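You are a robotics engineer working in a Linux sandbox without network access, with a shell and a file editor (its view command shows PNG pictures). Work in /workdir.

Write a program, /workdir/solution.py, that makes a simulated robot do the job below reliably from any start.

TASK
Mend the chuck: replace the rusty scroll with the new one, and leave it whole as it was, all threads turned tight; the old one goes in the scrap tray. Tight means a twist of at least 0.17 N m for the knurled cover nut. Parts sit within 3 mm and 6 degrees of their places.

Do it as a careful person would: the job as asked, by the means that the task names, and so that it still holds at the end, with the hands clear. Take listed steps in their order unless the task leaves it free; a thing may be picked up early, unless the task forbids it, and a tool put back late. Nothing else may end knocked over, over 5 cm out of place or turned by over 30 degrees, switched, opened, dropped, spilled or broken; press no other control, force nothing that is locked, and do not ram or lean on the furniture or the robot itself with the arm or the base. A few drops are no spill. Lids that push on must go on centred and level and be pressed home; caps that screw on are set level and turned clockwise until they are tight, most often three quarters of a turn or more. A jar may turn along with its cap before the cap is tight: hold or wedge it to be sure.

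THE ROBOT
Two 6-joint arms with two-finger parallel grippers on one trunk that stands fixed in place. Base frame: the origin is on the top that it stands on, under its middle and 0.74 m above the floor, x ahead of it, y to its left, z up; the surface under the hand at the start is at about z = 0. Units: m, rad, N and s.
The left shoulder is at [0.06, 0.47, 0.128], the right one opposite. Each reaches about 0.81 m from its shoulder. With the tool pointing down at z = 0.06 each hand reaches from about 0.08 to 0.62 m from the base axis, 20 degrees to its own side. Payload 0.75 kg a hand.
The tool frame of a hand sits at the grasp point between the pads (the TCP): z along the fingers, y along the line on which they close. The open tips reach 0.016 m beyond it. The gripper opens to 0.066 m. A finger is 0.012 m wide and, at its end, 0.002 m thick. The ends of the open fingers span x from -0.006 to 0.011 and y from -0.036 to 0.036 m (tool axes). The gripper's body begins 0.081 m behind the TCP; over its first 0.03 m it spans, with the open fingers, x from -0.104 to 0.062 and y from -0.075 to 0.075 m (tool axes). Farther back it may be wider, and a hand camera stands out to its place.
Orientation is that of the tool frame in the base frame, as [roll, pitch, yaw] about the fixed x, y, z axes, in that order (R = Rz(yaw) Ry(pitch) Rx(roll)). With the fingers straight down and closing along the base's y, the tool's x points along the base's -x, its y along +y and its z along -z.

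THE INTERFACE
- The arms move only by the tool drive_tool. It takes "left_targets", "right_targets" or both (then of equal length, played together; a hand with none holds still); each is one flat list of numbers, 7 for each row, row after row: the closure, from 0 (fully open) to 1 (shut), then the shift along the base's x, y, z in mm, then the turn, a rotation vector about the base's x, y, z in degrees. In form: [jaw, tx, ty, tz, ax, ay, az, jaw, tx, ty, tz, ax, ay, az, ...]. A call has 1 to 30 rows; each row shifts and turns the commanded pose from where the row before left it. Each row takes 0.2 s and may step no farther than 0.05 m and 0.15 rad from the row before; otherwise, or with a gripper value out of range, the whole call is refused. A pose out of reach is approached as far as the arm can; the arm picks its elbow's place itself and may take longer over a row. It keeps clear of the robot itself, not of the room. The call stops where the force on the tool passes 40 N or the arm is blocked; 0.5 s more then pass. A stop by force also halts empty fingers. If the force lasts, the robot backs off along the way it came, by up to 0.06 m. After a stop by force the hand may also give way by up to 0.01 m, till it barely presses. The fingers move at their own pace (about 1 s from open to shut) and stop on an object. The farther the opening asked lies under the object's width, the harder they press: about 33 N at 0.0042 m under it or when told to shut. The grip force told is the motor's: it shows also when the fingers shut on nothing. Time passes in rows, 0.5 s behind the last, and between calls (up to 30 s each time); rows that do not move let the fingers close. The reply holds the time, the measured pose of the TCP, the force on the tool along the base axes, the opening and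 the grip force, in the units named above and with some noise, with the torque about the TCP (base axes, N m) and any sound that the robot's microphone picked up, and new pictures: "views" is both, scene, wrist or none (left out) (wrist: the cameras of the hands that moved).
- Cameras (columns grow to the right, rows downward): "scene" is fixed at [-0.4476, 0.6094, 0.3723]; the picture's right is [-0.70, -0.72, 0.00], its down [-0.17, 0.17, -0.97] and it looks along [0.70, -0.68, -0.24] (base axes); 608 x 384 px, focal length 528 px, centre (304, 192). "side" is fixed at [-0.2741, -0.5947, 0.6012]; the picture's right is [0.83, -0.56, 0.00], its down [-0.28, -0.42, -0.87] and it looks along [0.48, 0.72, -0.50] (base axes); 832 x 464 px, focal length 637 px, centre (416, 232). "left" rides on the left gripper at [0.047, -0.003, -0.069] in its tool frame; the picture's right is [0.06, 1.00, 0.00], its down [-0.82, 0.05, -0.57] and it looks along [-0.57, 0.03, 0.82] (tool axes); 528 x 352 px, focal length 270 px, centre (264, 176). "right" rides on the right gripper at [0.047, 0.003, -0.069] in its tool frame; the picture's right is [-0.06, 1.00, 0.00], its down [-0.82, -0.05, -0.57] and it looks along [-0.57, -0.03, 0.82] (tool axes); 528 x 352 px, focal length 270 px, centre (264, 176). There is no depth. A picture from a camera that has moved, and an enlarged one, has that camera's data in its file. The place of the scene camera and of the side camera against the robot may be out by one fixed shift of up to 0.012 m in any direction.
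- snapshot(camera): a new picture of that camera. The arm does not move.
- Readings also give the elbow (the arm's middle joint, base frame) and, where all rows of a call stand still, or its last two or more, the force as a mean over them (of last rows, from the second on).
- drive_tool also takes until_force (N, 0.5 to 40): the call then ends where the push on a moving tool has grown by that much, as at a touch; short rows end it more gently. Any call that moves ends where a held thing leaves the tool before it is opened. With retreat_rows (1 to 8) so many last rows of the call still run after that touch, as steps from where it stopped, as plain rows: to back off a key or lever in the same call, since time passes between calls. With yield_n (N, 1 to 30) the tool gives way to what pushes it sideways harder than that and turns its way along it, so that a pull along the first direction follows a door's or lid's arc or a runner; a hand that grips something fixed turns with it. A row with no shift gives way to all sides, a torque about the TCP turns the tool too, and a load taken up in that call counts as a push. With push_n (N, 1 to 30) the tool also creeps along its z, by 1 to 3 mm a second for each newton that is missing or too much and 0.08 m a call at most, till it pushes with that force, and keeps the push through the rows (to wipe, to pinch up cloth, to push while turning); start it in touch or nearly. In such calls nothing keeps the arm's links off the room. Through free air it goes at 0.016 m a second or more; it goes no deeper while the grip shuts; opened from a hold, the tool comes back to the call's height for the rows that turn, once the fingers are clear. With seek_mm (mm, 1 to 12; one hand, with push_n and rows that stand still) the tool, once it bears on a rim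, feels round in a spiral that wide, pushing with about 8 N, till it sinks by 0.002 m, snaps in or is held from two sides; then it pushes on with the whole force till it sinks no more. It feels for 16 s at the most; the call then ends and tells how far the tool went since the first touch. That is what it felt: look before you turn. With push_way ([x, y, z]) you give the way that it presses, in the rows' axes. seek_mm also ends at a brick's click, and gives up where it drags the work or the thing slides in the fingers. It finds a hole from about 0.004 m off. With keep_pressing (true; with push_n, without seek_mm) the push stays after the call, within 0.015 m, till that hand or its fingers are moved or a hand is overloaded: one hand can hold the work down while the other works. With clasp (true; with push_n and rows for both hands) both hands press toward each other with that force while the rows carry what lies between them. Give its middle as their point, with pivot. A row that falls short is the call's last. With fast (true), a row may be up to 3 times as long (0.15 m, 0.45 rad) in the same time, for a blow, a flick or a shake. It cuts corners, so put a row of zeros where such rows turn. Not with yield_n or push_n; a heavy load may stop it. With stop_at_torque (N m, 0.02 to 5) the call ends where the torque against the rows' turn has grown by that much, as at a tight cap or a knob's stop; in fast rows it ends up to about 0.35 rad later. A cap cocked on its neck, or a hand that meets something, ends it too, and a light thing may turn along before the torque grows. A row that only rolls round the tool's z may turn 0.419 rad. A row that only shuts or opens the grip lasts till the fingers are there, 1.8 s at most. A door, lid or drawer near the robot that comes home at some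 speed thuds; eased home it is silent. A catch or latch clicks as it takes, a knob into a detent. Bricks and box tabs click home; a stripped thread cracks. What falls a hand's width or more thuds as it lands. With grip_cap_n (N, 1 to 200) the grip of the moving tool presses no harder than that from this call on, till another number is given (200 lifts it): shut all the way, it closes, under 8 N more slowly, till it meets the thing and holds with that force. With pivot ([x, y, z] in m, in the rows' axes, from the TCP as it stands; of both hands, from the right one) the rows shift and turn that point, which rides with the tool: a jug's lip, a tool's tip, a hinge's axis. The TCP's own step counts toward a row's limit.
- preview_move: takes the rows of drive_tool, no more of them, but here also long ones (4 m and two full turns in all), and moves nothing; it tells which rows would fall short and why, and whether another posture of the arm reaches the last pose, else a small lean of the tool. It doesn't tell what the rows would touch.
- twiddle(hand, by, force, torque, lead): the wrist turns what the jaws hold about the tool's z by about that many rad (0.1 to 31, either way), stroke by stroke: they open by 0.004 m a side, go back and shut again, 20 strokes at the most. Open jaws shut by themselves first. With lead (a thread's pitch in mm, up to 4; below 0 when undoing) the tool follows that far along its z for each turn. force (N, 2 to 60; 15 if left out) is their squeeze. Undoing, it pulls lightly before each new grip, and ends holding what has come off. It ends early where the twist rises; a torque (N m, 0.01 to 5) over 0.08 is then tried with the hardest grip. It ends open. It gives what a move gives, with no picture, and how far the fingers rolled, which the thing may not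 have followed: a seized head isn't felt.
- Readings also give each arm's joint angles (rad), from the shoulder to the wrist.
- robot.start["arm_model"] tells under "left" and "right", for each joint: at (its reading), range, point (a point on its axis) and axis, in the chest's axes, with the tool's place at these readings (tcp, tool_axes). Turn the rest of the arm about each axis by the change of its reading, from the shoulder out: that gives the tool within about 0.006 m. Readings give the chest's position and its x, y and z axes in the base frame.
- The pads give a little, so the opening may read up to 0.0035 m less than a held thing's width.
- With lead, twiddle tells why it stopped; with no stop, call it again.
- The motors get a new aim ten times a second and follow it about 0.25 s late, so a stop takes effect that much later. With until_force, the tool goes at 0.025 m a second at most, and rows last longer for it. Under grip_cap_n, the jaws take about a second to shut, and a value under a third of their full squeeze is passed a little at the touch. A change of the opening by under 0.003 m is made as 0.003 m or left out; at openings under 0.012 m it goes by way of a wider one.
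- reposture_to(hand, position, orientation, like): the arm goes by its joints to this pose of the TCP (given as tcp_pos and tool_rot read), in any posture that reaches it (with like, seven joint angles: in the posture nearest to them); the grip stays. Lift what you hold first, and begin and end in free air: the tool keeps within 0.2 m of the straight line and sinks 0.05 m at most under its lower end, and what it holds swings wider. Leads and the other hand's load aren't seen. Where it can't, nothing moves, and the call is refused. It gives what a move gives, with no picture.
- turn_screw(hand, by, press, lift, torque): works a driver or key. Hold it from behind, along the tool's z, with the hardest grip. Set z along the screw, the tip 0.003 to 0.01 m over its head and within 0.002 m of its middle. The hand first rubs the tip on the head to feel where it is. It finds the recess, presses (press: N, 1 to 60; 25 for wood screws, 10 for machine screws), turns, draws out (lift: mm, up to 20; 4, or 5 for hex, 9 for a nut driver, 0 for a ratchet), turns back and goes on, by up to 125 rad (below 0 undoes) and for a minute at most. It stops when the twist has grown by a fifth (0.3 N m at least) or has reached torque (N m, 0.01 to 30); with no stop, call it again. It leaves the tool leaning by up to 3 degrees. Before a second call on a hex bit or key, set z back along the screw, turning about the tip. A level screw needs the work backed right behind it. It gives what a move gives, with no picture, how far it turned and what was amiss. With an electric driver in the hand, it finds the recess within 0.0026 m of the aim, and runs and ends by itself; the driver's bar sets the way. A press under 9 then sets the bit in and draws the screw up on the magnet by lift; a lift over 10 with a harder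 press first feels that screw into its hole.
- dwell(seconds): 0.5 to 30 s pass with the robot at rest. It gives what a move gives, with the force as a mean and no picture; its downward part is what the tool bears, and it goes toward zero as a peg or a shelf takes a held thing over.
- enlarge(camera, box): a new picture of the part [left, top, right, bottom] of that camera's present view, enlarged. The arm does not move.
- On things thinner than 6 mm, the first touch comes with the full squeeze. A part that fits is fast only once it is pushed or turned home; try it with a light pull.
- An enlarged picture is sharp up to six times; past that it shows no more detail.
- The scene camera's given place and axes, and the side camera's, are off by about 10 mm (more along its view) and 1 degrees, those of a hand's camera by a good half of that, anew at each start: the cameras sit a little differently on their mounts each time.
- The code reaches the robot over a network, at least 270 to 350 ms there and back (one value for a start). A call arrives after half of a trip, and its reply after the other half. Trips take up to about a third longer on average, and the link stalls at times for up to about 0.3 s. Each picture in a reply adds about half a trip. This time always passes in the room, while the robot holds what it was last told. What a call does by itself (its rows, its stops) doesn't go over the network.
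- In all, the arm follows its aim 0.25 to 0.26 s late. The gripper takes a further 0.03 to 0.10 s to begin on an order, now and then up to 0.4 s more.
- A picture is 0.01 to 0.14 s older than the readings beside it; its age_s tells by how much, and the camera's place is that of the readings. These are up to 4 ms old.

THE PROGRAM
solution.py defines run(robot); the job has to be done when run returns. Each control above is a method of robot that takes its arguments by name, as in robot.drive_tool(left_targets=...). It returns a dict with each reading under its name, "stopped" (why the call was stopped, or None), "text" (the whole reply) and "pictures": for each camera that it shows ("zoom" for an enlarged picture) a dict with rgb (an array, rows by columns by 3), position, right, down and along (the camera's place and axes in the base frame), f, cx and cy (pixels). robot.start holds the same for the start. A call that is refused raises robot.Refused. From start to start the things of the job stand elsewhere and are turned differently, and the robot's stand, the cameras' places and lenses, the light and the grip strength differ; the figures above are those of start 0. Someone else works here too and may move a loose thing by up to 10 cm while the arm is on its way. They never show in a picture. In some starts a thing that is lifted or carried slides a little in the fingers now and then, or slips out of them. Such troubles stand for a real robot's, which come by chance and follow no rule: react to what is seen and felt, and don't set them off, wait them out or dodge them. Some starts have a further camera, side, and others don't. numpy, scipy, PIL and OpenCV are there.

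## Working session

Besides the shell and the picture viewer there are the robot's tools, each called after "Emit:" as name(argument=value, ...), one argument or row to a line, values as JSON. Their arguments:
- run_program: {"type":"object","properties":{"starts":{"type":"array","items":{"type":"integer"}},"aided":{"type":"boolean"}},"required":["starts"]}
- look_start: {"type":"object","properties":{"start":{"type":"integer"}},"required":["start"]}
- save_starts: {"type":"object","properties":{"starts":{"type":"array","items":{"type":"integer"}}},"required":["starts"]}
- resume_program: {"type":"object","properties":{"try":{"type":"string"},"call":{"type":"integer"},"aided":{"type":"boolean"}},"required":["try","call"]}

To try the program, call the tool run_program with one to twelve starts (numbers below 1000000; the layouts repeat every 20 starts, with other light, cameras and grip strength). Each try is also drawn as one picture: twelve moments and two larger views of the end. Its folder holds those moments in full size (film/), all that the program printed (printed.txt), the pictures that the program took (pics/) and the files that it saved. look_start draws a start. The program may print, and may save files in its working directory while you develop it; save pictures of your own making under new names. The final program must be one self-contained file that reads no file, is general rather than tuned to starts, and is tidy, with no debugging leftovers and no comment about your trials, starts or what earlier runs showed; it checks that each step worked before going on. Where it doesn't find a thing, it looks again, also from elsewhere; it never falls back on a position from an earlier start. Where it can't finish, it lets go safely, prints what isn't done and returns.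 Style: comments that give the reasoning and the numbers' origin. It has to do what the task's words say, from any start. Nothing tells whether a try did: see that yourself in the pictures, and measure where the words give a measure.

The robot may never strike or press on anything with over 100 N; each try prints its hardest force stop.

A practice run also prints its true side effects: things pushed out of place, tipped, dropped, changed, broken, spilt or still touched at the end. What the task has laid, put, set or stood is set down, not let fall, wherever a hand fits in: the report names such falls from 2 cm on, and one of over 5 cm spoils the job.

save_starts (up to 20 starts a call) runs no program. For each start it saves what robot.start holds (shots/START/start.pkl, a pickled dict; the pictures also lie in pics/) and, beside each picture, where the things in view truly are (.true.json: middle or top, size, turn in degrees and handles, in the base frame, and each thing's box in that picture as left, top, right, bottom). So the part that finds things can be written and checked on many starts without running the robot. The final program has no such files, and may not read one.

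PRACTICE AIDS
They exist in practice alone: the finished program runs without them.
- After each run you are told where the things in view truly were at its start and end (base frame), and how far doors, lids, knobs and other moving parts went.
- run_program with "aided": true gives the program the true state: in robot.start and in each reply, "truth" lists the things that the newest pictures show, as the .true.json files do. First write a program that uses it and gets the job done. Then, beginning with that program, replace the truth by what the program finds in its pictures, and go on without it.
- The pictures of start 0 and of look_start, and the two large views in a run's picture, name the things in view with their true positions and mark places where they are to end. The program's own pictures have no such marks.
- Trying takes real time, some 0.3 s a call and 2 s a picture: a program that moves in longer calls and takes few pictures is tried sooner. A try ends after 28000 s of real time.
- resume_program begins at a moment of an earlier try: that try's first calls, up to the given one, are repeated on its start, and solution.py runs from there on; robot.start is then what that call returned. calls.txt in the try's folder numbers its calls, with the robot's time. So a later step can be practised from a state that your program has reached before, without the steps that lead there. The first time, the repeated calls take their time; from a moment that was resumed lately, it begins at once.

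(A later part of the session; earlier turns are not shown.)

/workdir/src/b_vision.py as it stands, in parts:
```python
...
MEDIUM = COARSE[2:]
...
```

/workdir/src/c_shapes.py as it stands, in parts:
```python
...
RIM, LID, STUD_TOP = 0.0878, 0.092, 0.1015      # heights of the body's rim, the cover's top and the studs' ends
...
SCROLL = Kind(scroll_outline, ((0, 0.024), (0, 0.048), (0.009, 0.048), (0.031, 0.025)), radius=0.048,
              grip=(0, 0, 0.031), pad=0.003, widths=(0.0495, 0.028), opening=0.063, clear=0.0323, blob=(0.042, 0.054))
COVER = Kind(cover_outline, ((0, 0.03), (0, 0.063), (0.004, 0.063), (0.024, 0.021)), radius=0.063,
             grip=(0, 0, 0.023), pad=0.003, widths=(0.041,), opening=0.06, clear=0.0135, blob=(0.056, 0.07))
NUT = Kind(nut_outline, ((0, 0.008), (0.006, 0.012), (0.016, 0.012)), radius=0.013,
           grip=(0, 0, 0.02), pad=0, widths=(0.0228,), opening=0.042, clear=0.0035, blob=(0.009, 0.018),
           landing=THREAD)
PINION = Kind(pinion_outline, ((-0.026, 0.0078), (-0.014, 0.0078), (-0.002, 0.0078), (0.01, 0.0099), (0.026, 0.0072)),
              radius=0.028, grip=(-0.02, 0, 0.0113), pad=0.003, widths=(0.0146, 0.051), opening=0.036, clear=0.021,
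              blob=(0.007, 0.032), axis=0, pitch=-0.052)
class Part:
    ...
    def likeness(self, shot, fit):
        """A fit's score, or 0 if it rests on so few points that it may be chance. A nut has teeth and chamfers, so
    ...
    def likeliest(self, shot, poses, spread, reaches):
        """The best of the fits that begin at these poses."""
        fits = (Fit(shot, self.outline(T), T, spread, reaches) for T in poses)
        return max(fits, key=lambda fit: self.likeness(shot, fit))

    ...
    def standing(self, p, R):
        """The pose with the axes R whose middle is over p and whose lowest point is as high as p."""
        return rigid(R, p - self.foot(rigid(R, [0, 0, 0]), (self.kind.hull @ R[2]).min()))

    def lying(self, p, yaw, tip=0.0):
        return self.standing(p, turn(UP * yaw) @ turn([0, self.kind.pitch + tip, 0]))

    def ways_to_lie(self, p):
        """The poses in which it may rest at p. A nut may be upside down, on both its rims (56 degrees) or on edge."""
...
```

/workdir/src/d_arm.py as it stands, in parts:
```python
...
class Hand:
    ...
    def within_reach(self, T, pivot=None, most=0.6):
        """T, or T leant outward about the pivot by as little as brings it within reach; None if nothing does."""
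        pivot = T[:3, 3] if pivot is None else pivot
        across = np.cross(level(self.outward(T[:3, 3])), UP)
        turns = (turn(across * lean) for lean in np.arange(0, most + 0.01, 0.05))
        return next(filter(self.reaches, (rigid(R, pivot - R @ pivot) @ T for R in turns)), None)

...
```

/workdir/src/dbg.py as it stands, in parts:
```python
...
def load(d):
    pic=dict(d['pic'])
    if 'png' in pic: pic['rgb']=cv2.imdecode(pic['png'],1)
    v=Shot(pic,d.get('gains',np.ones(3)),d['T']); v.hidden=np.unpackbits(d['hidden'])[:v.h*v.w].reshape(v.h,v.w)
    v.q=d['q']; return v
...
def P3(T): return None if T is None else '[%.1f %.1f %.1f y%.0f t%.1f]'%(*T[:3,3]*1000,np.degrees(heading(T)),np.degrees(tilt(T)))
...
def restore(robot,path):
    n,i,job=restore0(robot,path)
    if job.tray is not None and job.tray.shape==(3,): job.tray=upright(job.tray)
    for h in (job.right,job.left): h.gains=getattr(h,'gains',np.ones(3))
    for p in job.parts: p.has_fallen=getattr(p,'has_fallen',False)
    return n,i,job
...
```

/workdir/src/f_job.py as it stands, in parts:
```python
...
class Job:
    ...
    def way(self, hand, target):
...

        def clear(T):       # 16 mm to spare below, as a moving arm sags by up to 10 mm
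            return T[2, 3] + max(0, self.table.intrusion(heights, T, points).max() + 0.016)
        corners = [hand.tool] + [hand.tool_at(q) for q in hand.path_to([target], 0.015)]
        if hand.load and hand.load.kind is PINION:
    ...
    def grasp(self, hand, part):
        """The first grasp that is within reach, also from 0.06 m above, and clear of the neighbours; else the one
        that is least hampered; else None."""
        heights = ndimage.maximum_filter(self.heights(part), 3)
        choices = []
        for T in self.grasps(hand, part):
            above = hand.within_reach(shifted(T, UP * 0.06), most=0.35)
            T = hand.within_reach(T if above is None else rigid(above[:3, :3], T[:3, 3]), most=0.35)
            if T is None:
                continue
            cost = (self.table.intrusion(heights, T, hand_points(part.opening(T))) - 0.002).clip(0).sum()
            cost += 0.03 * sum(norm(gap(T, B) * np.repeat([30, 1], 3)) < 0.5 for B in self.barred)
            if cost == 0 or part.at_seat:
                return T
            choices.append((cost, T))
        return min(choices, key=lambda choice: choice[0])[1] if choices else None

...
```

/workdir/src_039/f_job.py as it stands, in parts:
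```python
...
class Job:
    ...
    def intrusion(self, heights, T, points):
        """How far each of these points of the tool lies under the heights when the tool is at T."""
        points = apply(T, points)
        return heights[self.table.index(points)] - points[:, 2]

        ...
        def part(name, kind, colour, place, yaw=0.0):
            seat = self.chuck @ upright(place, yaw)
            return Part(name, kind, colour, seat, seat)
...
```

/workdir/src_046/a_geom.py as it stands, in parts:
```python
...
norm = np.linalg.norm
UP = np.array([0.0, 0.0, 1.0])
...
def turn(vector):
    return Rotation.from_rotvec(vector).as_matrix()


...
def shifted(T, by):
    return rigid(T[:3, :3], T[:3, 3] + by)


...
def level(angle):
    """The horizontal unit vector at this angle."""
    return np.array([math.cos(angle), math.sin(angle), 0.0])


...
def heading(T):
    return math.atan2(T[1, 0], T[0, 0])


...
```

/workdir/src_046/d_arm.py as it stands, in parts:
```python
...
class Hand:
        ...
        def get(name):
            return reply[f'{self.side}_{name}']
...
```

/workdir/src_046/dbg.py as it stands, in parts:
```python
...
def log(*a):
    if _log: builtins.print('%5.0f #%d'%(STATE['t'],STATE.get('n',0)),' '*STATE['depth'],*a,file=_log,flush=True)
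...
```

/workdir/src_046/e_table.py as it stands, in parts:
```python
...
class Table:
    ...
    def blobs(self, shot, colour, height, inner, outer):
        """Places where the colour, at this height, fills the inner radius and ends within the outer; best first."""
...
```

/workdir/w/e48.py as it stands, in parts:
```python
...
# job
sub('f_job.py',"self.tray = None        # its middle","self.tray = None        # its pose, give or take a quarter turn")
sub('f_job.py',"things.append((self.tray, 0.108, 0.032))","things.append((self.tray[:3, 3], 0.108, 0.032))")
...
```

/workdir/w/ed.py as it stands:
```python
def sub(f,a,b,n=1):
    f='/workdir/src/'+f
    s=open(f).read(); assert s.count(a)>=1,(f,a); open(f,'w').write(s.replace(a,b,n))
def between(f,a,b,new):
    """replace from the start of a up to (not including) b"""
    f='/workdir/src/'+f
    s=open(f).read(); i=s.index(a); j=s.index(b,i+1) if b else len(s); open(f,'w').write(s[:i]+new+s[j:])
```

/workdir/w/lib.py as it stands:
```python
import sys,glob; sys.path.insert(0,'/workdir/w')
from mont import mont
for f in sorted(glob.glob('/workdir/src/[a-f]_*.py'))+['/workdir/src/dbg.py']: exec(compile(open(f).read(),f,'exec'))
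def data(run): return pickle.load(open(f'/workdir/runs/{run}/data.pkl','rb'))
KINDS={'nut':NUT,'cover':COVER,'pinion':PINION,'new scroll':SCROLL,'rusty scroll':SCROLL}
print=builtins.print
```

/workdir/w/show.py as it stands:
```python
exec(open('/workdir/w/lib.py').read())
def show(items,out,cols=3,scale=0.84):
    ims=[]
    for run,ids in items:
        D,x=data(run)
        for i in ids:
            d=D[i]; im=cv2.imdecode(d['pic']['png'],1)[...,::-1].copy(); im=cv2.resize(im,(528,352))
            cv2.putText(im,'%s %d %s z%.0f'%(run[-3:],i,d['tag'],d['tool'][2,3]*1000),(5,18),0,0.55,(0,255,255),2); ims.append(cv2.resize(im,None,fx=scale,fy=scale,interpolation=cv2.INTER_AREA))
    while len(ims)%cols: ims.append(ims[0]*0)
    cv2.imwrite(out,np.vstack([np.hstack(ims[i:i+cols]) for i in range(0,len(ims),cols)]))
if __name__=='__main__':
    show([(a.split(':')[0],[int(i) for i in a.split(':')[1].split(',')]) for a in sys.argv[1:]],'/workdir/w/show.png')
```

```bash
cd /workdir && python3 w/show.py 048_start544:45,46,47 048_start547:36,37,38; cat > w/t_perch.py <<'E'
exec(open('/workdir/w/lib.py').read())
for run,a in (('048_start544',45),('048_start547',36),('048_start546',36),('048_start555',36)):
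    D,x=data(run); n,i,job=restore(None,run+'/cp_9.pkl'); part=job.old; part.pose=part.lying(np.array([0.18,0.05,0]),0)
    for k in range(a,min(a+7,len(D))):
        v=load(D[k]); o=[]
        for fl in (LID,):
            for p in job.table.blobs(v,'rust',fl+0.012,*SCROLL.blob):
                p=p+UP*fl; fit=part.likeliest(v,part.ways_to_lie(p),[0.006]*3+[0.12,0.12,0.2],MEDIUM)
                poses=[part.lying(p+UP*0.004,a,t) for a,t in [(0,0),(0,np.pi)]+[(a,0.2) for a in np.arange(6)*np.pi/3]]
                f2=part.likeliest(v,poses,[0.006]*3+[0.12,0.12,0.2],MEDIUM)
                o.append('%s %.2f/%d %s | %.2f %s'%((p[:2]*1000).round(),part.likeness(v,fit),fit.points,P3(fit.T),part.likeness(v,f2),P3(f2.T)))
        print(run,k,D[k]['tag'],o)
E
python3 w/t_perch.py
```

```text
048_start544 45 inspect []
048_start544 46 find ['[176. -16.] 0.59/186 [176.8 -15.1 95.7 y-0 t7.4] | 0.94 [176.3 -16.7 95.8 y-121 t11.0]']
048_start544 47 find ['[176. -16.] 0.62/138 [174.2 -17.2 105.0 y180 t171.6] | 0.95 [175.6 -16.7 95.7 y-121 t11.0]']
048_start544 48 find ['[180. -16.] 0.60/186 [177.8 -17.3 94.0 y-0 t6.6] | 0.93 [177.6 -17.6 96.2 y-177 t11.4]']
048_start544 49 find ['[176. -16.] 0.60/176 [176.2 -15.7 97.2 y-0 t4.4] | 0.70 [174.8 -16.2 102.1 y-179 t5.8]']
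048_start544 50 find []
048_start544 51 find []
048_start547 36 inspect []
048_start547 37 find ['[156.  40.] 0.54/186 [157.1 38.6 94.0 y-0 t8.0] | 0.74 [156.7 37.0 94.6 y-64 t10.4]']
048_start547 38 find ['[156.  40.] 0.64/137 [155.2 36.3 103.8 y180 t170.9] | 0.96 [156.2 37.1 95.3 y-121 t10.6]']
048_start547 39 find ['[156.  40.] 0.54/186 [155.1 40.8 91.8 y-0 t7.0] | 0.87 [155.2 40.6 94.3 y-64 t11.2]']
048_start547 40 find ['[156.  40.] 0.52/182 [156.5 40.5 97.2 y-0 t7.0] | 0.59 [155.4 37.8 108.0 y179 t6.0]']
048_start547 41 find ['[156.  40.] 0.43/83 [156.3 35.1 94.8 y0 t1.9] | 0.81 [154.7 39.8 107.5 y-180 t8.4]']
048_start547 42 find []
048_start546 36 inspect []
048_start546 37 find ['[152.  -8.] 0.60/186 [151.3 -8.2 96.3 y-0 t7.9] | 0.93 [150.9 -10.0 96.3 y-177 t11.2]']
048_start546 38 find ['[152. -12.] 0.93/186 [150.0 -11.5 96.1 y-1 t10.9] | 0.94 [150.0 -11.5 96.2 y-177 t10.9]']
048_start546 39 inspect ['[152.  -8.] 0.45/163 [151.2 -9.2 96.4 y-0 t4.6] | 0.44 [151.2 -9.2 96.4 y-0 t4.7]']
048_start546 40 measure_held ['[160. -16.] 0.20/143 [161.2 -15.9 88.5 y-0 t5.1] | 0.32 [156.9 -14.0 111.8 y-60 t12.4]']
048_start546 41 measure_held ['[224. 144.] 0.18/177 [219.6 148.8 94.6 y0 t5.6] | 0.27 [222.1 147.6 104.3 y-59 t16.2]', '[124. 220.] 0.21/117 [123.1 220.1 90.4 y0 t1.0] | 0.33 [123.0 220.6 107.1 y120 t13.7]', '[212. 244.] 0.18/148 [209.9 242.9 94.0 y0 t4.7] | 0.26 [212.6 244.1 105.4 y60 t13.3]']
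048_start546 42 put_in_tray []
048_start555 36 inspect []
048_start555 37 find ['[164. -48.] 0.92/186 [163.9 -52.2 96.5 y-0 t11.1] | 0.92 [163.9 -52.1 96.6 y-0 t11.2]']
048_start555 38 inspect ['[168. -52.] 0.40/174 [167.7 -53.5 93.2 y0 t2.7] | 0.40 [167.6 -53.5 93.8 y0 t1.4]']
048_start555 39 measure_held ['[152. -16.] 0.29/110 [152.9 -15.7 93.7 y-0 t0.6] | 0.33 [152.8 -17.3 104.5 y60 t12.4]']
048_start555 40 find_tray ['[156. 200.] 0.46/186 [161.0 201.3 89.4 y-0 t11.0] | 0.44 [161.1 201.3 89.8 y-0 t11.3]']
048_start555 41 find_tray ['[152. 216.] 0.47/186 [151.6 215.9 84.1 y0 t3.1] | 0.45 [148.1 223.2 110.5 y-59 t12.5]', '[136. 328.] 0.31/167 [136.0 326.1 89.9 y0 t4.8] | 0.36 [139.0 327.8 100.1 y-0 t5.0]']
048_start555 42 inspect []
```

View /workdir/w/show.png

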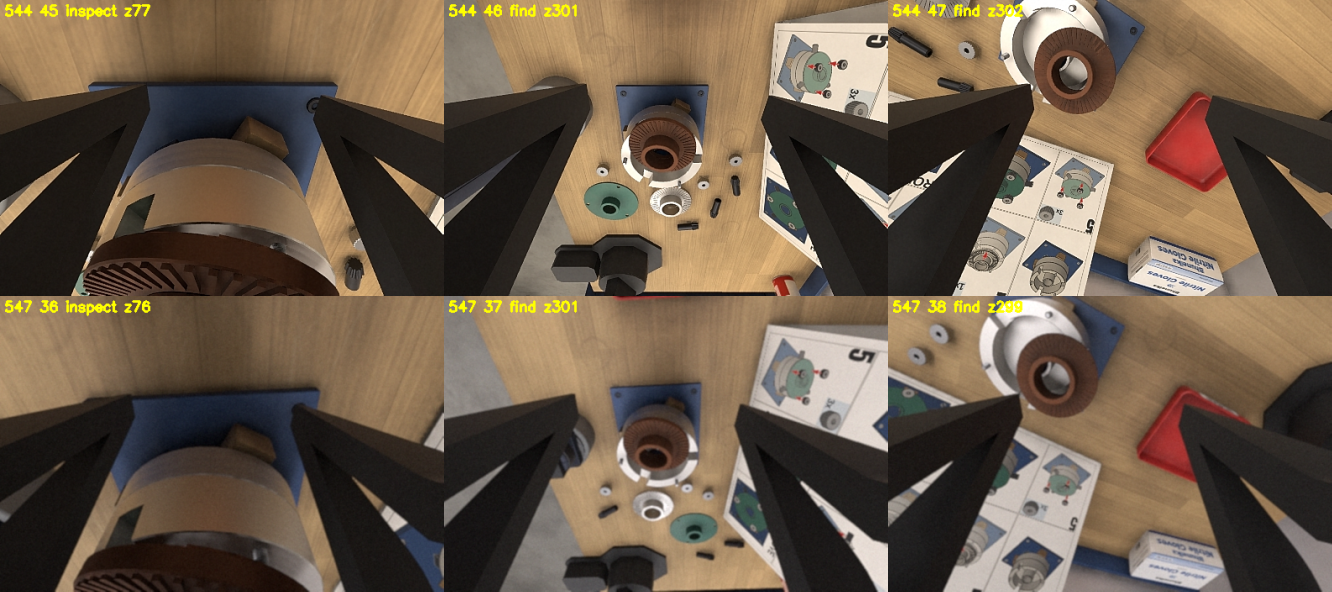

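```bash
cd /workdir && cat > /tmp/e.py <<'E'
exec(open('/workdir/w/ed.py').read())
between('c_shapes.py','    def ways_to_lie','    def discs','''    def ways_to_lie(self, p):
        """The poses in which it may rest at p. A nut may be upside down, on both its rims (56 degrees) or on edge.
        A wide part that has fallen may lean on something, on a stud by 11 degrees."""
        around = np.radians(range(0, 360, 20))
        if self.kind is NUT:
            toppled = [self.lying(p, yaw, tip) for yaw in around for tip in (0.98, np.pi / 2)]
            return [self.lying(p, 0), self.lying(p, 0, np.pi), *toppled]
        if self.kind is PINION:
            return [self.lying(p, yaw) for yaw in around]
        yaw = heading(self.pose) if self.kind is COVER else 0
        poses = [self.lying(p, yaw + a) for a in np.radians(range(-50, 51, 10) if self.kind is COVER else [0])]
        if self.has_fallen:
            poses += [self.standing(p, turn(0.2 * level(a)) @ turn(UP * yaw)) for a in around[::2]]
        if self.colour == 'rust':       # it will do for scrap either way up
            poses.append(self.lying(p, 0, np.pi))
        return poses

''')
E
python3 /tmp/e.py; cat > w/t_557.py <<'E'
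exec(open('/workdir/w/lib.py').read())
D,x=data('048_start557')
for c in x['calls'][-24:-8]:
    r=c[2]
    if c[0]=='drive_tool': print(len(c[1].get('left_targets',[]))//7,r['t'],r['left_tcp_pos'],r['left_ft_force'],r['left_gripper_width'],r['left_gripper_force'],(r['stopped'] or '')[:60])
    else: print(c[0])
E
python3 w/t_557.py; sed -i 's/^        v=load(D\[k\]); o=\[\]/        v=load(D[k]); part.has_fallen=True; print(run,k,[P3(T) for T in job.candidates(part,v)]); continue/' w/t_perch.py; python3 w/t_perch.py | grep -v '\[\]'
```

```text
1 955.1 [0.1695, -0.101, 0.0986] [3.5, -17.1, 1.8] 0.0628 0.0 
1 956.2 [0.1694, -0.1006, 0.0928] [3.3, -17.6, 1.2] 0.0628 0.1 
1 957.2 [0.1701, -0.0998, 0.0884] [2.6, -10.8, 1.1] 0.0628 0.0 
1 958.3 [0.1705, -0.0997, 0.0881] [1.1, -4.9, 1.4] 0.0628 0.0 
2 960.2 [0.1701, -0.0998, 0.0881] [0.7, -5.4, 1.6] 0.0494 33.2 
1 961.3 [0.1701, -0.0997, 0.0881] [-2.6, 11.4, -8.7] 0.0494 32.6 
1 962.3 [0.17, -0.0995, 0.0996] [-2.4, 13.0, -9.4] 0.0494 32.0 
1 963.3 [0.1701, -0.0996, 0.1031] [-2.7, 11.3, -11.5] 0.0494 32.4 
1 964.4 [0.1701, -0.0994, 0.1138] [-3.1, 14.1, -10.0] 0.0494 33.2 
1 965.4 [0.1694, -0.1007, 0.1268] [-1.7, 12.7, -8.0] 0.0494 32.7 
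1 966.5 [0.1694, -0.1011, 0.1253] [-3.0, 14.6, -7.7] 0.0494 33.2 
1 967.5 [0.1714, -0.1006, 0.1312] [-3.5, 16.5, -7.9] 0.0494 32.7 
1 968.6 [0.1697, -0.1012, 0.1386] [-3.2, 15.9, -8.8] 0.0494 32.9 
snapshot
9 971.1 [0.169, -0.0952, 0.1129] [-3.9, 16.9, -7.3] 0.0492 32.1 stopped in row 4 (left hand): the force on the tool passed i
2 972.5 [0.1693, -0.0969, 0.1167] [-2.6, 10.7, -2.3] 0.0572 0.1 
048_start544 46 ['[176.3 -16.7 101.0 y-4 t10.9]']
048_start544 47 ['[175.6 -16.7 101.1 y-4 t11.0]']
048_start544 48 ['[177.5 -17.6 101.4 y2 t11.4]']
048_start547 37 ['[156.8 36.7 100.7 y-4 t10.5]']
048_start547 38 ['[156.3 37.0 100.8 y-1 t10.6]']
048_start547 39 ['[155.1 40.6 101.3 y-4 t11.2]']
048_start547 40 ['[156.7 36.4 100.9 y-4 t10.8]']
048_start547 41 ['[152.1 43.5 99.3 y-2 t8.7]']
048_start546 37 ['[150.8 -10.1 101.2 y-5 t11.1]']
048_start546 38 ['[150.0 -11.5 101.1 y-4 t10.9]']
048_start546 39 ['[150.6 -10.8 101.2 y-1 t11.2]']
048_start555 37 ['[163.9 -52.2 101.3 y-0 t11.1]']
048_start555 40 ['[151.3 164.4 0.2 y0 t0.2]']
048_start555 41 ['[152.3 163.2 0.3 y-0 t0.3]']
```

```bash
cd /workdir && cat > w/t_557.py <<'E'
exec(open('/workdir/w/lib.py').read())
D,x=data('048_start557')
for c in x['calls'][-15:-4]:
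    r=c[2]
    if c[0]=='drive_tool':
        print(np.array(c[1].get('left_targets',[])).reshape(-1,7).round(1)[:9]); print('  ->',r['t'],r['left_tcp_pos'],r['left_tool_rot'],r['left_joint angles'],r['left_ft_force'],r['left_gripper_width'],(r['stopped'] or ''))
    else: print(c[0])
E
python3 w/t_557.py; sed -n '/== 9/,$p' runs/048_start557/log.txt | cut -c1-200; grep errors runs/048_start557/log.txt
```

```text
[[ 1.  -0.3 -1.8 14.6 -1.4 -0.1 -0.3]]
  -> 965.4 [0.1694, -0.1007, 0.1268] [-3.091, 0.103, 1.817] [1.365, 0.84, 0.0, 0.593, 0.047, 1.604, 0.04] [-1.7, 12.7, -8.0] 0.0494 
[[ 1.   1.  -0.6 -4.7  0.6 -0.1 -0.1]]
  -> 966.5 [0.1694, -0.1011, 0.1253] [-3.089, 0.099, 1.814] [1.365, 0.846, 0.0, 0.585, 0.049, 1.609, 0.038] [-3.0, 14.6, -7.7] 0.0494 
[[ 1.   0.8  0.4  6.9  0.1 -0.2 -0. ]]
  -> 967.5 [0.1714, -0.1006, 0.1312] [-3.102, 0.099, 1.813] [1.365, 0.857, 0.0, 0.543, 0.037, 1.641, 0.038] [-3.5, 16.5, -7.9] 0.0494 
[[ 1.  -1.2  0.3  8.3  0.   0.4 -0.2]]
  -> 968.6 [0.1697, -0.1012, 0.1386] [-3.093, 0.094, 1.81] [1.365, 0.885, 0.0, 0.466, 0.045, 1.695, 0.038] [-3.2, 15.9, -8.8] 0.0494 
snapshot
[[ 1.  -0.1  0.4 12.6 -2.8 -0.6  0.2]
 [ 1.   2.9 15.2 -0.5  3.   0.6  0.6]
 [ 1.   1.3 13.5 -0.3 -0.2 -0.1  0.7]
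 [ 1.   1.2 14.  -0.4 -0.  -0.   0.6]
 [ 1.   1.3 14.  -0.4 -0.  -0.1  0.6]
 [ 0.1  1.3 13.9 -0.4 -0.  -0.1  0.6]
 [ 0.1  1.3 13.9 -0.4 -0.  -0.1  0.6]
 [ 0.1  1.3 14.  -0.4 -0.  -0.1  0.7]
 [ 0.1  1.3 13.9 -0.4 -0.  -0.1  0.7]]
  -> 971.1 [0.169, -0.0952, 0.1129] [-3.094, 0.059, 1.81] [1.365, 0.853, 0.0, 0.613, 0.045, 1.616, 0.035] [-3.9, 16.9, -7.3] 0.0492 stopped in row 4 (left hand): the force on the tool passed its limit at 40 N (the readings are from after the stop); the commanded pose is now the measured one
[[0.1 0.  0.  0.  0.  0.  0. ]
 [0.1 0.  0.  0.  0.  0.  0. ]]
  -> 972.5 [0.1693, -0.0969, 0.1167] [-3.094, 0.066, 1.809] [1.365, 0.859, 0.0, 0.59, 0.045, 1.625, 0.035] [-2.6, 10.7, -2.3] 0.0572 
[[1. 0. 0. 0. 0. 0. 0.]
 [1. 0. 0. 0. 0. 0. 0.]]
  -> 974.5 [0.1695, -0.0976, 0.1165] [-3.093, 0.07, 1.81] [1.365, 0.857, 0.0, 0.592, 0.047, 1.621, 0.035] [-2.2, 11.4, -0.7] 0.0492 
[[ 1.   0.4  6.5 17.1 -0.4 -0.1  0.3]
 [ 1.   0.7  5.6 17.2 -0.7 -0.2  0.3]
 [ 1.   1.2 13.5 -0.4 -0.2 -0.1  0.7]
 [ 1.   1.2 14.  -0.4 -0.  -0.1  0.6]
 [ 1.   1.3 14.  -0.4 -0.  -0.1  0.6]
 [ 1.   1.2 14.  -0.4 -0.  -0.1  0.6]
 [ 1.   1.3 13.9 -0.5 -0.  -0.1  0.6]
 [ 1.   1.2 14.  -0.4 -0.  -0.1  0.6]
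 [ 1.   1.3 13.9 -0.4 -0.  -0.1  0.7]]
  -> 976.0 [0.1689, -0.0945, 0.1145] [-3.093, 0.057, 1.811] [1.365, 0.85, 0.0, 0.614, 0.047, 1.62, 0.035] [-3.3, 16.8, -0.8] 0.0492 stopped in row 4 (left hand): the force on the tool passed its limit at 40 N (the readings are from after the stop); the commanded pose is now the measured one
[[ 1.   0.4 -1.4 19.3 -0.6 -0.2 -0.2]
 [ 1.   0.   0.2 15.   0.  -0.1 -0.2]]
  -> 977.3 [0.17, -0.0979, 0.1458] [-3.094, 0.066, 1.805] [1.365, 0.965, 0.0, 0.284, 0.045, 1.826, 0.037] [-1.4, 7.6, -5.8] 0.0492 
[]
  -> 979.0 [0.1701, -0.098, 0.1459] [-3.096, 0.065, 1.803] [1.365, 0.977, 0.0, 0.258, 0.045, 1.84, 0.038] [-0.7, 5.0, -5.5] 0.0492 
  930 #539  == 9 put the rusty scroll in the scrap tray cp call 539
  937 #542  find_tray [208.0 176.0 0.0 y-1 t0.0] true [200 180  16] y-90 t0
  950 #546    add_sighting left pic33 s0.75/182 was [ 0.2  0.2 -0.1 -0.2  0.1  0. ]
  969 #562    measure_held pic34 s0.81/113 rel [ 5.4  0.1 31.3] -6.7 [175.5 -101.0 105.9 y-1 t1.3] true [ 170 -101  121] y-90 t0
  969 #562    INJECT at r70
  971 #563    STOP stopped in row 4 (left hand): the force on the tool passed its limit at 40 N (the readings are from after the 
  976 #566    STOP stopped in row 4 (left hand): the force on the tool passed its limit at 40 N (the readings are from after the 
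  977 #567  GIVEUP in 9 put the rusty scroll in the scrap tray : the left arm is held up on its way
  979 #568  free_spot [32.0 144.0 0.0 y-103 t0.0]
  982 #569   STOP stopped in row 6 (left hand): the held thing left the tool; the commanded pose is now the measured one
   82 #35  errors [-1.2  0.3 -0.1  1.3 -0.2 -1. ] [ 3.1 -5.7 -8.3  0.   0.6  0.4] [-0.5  0.4  1.5] [175.6 -99.8 -0.0 y-1 t0.0]
  133 #58  errors [ 1.4  0.2 -0.3 -2.5  0.1 -1.1] [-3.8  2.2  3.  -0.5  0.7 -0.1] [12.4 -0.5 -0.5] [175.6 -99.8 -0.0 y-1 t0.0]
```

```bash
cd /workdir && python3 - <<'E'
import glob,re,os,collections
lay={}
for f in glob.glob('runs/04[0-8]_*/log.txt'):
    s=int(f.split('start')[1].split('/')[0]); t=open(f).read(); m=re.search(r'errors .*\[(\S+) (\S+) \S+ y',t)
    if m: lay.setdefault(s%20,[]).append((float(m[1]),float(m[2])))
print({k:tuple(round(sum(x)/len(x)) for x in zip(*v)) for k,v in sorted(lay.items())})
for f in sorted(glob.glob('runs/0[2-4]*_start*/printed.txt')):
    d=os.path.dirname(f); t=open(f).read(); lg=open(d+'/log.txt').read() if os.path.exists(d+'/log.txt') else ''
    if 'INJECT' in lg: continue
    s=int(d.split('start')[1])
    if 'rusty scroll slipped' in t or 'passed its limit' in lg: print(os.path.basename(d),s%20,'slip' if 'rusty scroll slipped' in t else '',[l[:90] for l in lg.split('\n') if 'passed its limit' in l][:2])
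E
```

```text
{0: (163, -2), 1: (166, -2), 2: (154, 8), 3: (170, 1), 4: (175, -48), 5: (171, -104), 6: (151, -46), 7: (157, 5), 8: (194, -54), 9: (190, -5), 10: (186, -1), 11: (173, 7), 12: (104, -98), 13: (162, -8), 14: (150, 5), 15: (158, -98), 16: (173, -48), 17: (175, -100), 18: (162, -7), 19: (168, 9)}
027_start1 1  [' 1096 #646  STOP stopped in row 1 (right hand): the force on the tool passed its limit at ', ' 1112 #661  STOP stopped in row 1 (right hand): the force on the tool passed its limit at ']
031_start7 7 slip []
033_start7 7  [' 1057 #586   STOP stopped in row 6 (right hand): the force on the tool passed its limit at']
034_start7 7 slip []
036_start33 13  [' 1409 #858     STOP stopped in row 1 (right hand): the force on the tool passed its limit ']
039_start112 12 slip []
046_start502 2 slip []
047_start516 16 slip []
```

```bash
cd /workdir && sed -n '560,566p' runs/048_start557/calls.txt | cut -c1-120; cat > solution.py <<'E'
def run(robot):
    rows=[[1,-0.1,0.4,12.6,-2.8,-0.6,0.2],[1,2.9,15.2,-0.5,3,0.6,0.6],[1,1.3,13.5,-0.3,-0.2,-0.1,0.7],[1,1.2,14,-0.4,0,0,0.6]]
    def show(r): print(r['t'],r['left_tcp_pos'],r['left_tool_rot'],r['left_joint angles'],r['left_ft_force'],r['left_gripper_width'],r['stopped'],[(t['centre'],t['tilt']) for t in r.get('truth',[]) if 'rusty' in t['name']])
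    show(robot.start) if 'stopped' in robot.start else None
    for row in rows:
        show(robot.drive_tool(left_targets=[float(x) for x in row],views='wrist'))
E
```

```text
560 967.5 s drive_tool
561 968.6 s drive_tool
562 968.9 s snapshot
563 971.1 s drive_tool
564 972.5 s drive_tool
565 974.5 s drive_tool
566 976.0 s drive_tool
```

Emit:
resume_program(
  try="048_start557",
  call=562,
  aided=true,
)

```text
start 557: the program ran to its end; ended at 974 s after 4 calls; force stops 0; side effects: sc worn is still touched; picture: runs/050_start557/film.png
truly, at the start (base frame, m): new scroll middle [0.094, -0.259, 0.016], turned 82.0 degrees; green back cover middle [0.17, -0.1, 0.1], turned -90.0 degrees; bevel pinion middle [0.226, -0.1, 0.077], turned 89.0 degrees; bevel pinion middle [0.142, -0.051, 0.077], turned -150.0 degrees; bevel pinion middle [0.142, -0.149, 0.077], turned 151.0 degrees; knurled cover nut middle [0.198, -0.148, 0.1], turned -90.0 degrees; knurled cover nut middle [0.198, -0.052, 0.1], turned -90.0 degrees; knurled cover nut middle [0.115, -0.1, 0.1], turned -90.0 degrees; scrap top [0.2, 0.18, 0.004], turned -90.0 degrees; leaflet middle [0.447, -0.114, 0.133], turned -93.0 degrees; box of nitrile gloves middle [0.53, 0.38, 0.033], turned -85.0 degrees; scrap tray middle [0.2, 0.18, 0.016], turned -90.0 degrees
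truly, at the end (base frame, m): new scroll middle [0.094, -0.259, 0.016], turned 82.0 degrees; green back cover middle [0.223, -0.335, 0.012], turned -110.0 degrees; bevel pinion middle [0.326, -0.399, 0.009], turned 51.0 degrees; bevel pinion middle [0.274, -0.463, 0.009], turned 169.0 degrees; bevel pinion middle [0.359, -0.478, 0.009], turned 49.0 degrees; knurled cover nut middle [0.245, -0.23, 0.008], turned 175.0 degrees; knurled cover nut middle [0.309, -0.167, 0.008], turned 54.0 degrees; knurled cover nut middle [0.029, -0.154, 0.008], turned -42.0 degrees; rusty scroll middle [0.175, -0.059, 0.122], turned -89.0 degrees; scrap top [0.2, 0.18, 0.004], turned -90.0 degrees; leaflet middle [0.447, -0.114, 0.133], turned -93.0 degrees; scrap tray middle [0.2, 0.18, 0.016], turned -90.0 degrees; lid middle [0.55, -0.66, 0.153], turned -90.0 degrees
968.9 [0.1696, -0.1015, 0.1388] [-3.093, 0.094, 1.81] [1.365, 0.887, 0.0, 0.464, 0.045, 1.696, 0.038] [-3.8, 17.0, -9.1] 0.0494 None [([0.17, -0.101, 0.121], 0)]
970.2 [0.1699, -0.1032, 0.1346] [-3.091, 0.118, 1.813] [1.365, 0.845, 0.0, 0.559, 0.047, 1.618, 0.038] [4.2, -20.7, -2.8] 0.0494 None [([0.17, -0.103, 0.117], 1)]
971.4 [0.17, -0.0891, 0.1353] [-3.093, 0.077, 1.819] [1.36, 0.803, 0.0, 0.632, 0.045, 1.63, 0.038] [4.4, -20.9, -2.4] 0.0494 None [([0.17, -0.089, 0.118], 1)]
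972.6 [0.1726, -0.0752, 0.137] [-3.095, 0.079, 1.829] [1.351, 0.714, 0.0, 0.787, 0.044, 1.56, 0.038] [4.7, -18.7, -2.7] 0.0494 None [([0.173, -0.075, 0.12], 1)]
973.9 [0.1744, -0.06, 0.1397] [-3.095, 0.078, 1.841] [1.342, 0.637, 0.0, 0.916, 0.044, 1.508, 0.038] [4.3, -17.1, -4.5] 0.0494 None [([0.175, -0.06, 0.122], 1)]
```

```bash
cd /workdir && cat > /tmp/e.py <<'E'
exec(open('/workdir/w/ed.py').read())
sub('f_job.py','''        def clear(T):       # 16 mm to spare below, as a moving arm sags by up to 10 mm
            return T[2, 3] + max(0, self.table.intrusion(heights, T, points).max() + 0.016)
''','''        def clear(T):       # as its joints reverse, an arm sags by up to 10 mm, and by 17 mm when stretched to 0.58 m
            spare = np.interp(norm(T[:2, 3] - hand.shoulder[:2]), (0.48, 0.58), (0.016, 0.027))
            return T[2, 3] + max(0, self.table.intrusion(heights, T, points).max() + spare)
''')
sub('f_job.py','''        """The first grasp that is within reach, also from 0.06 m above, and clear of the neighbours; else the one
        that is least hampered; else None."""''','''        """The first grasp that is within reach, also as high up as the part may have to be lifted, and clear of the
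        neighbours; else the one that is least hampered; else None."""''')
sub('f_job.py','hand.within_reach(shifted(T, UP * 0.06), most=0.35)','hand.within_reach(shifted(T, UP * (part.kind.clear + 0.05)), most=0.35)')
E
python3 /tmp/e.py; ./mk.sh w/x_flip.py
```

```text
(no output)
```

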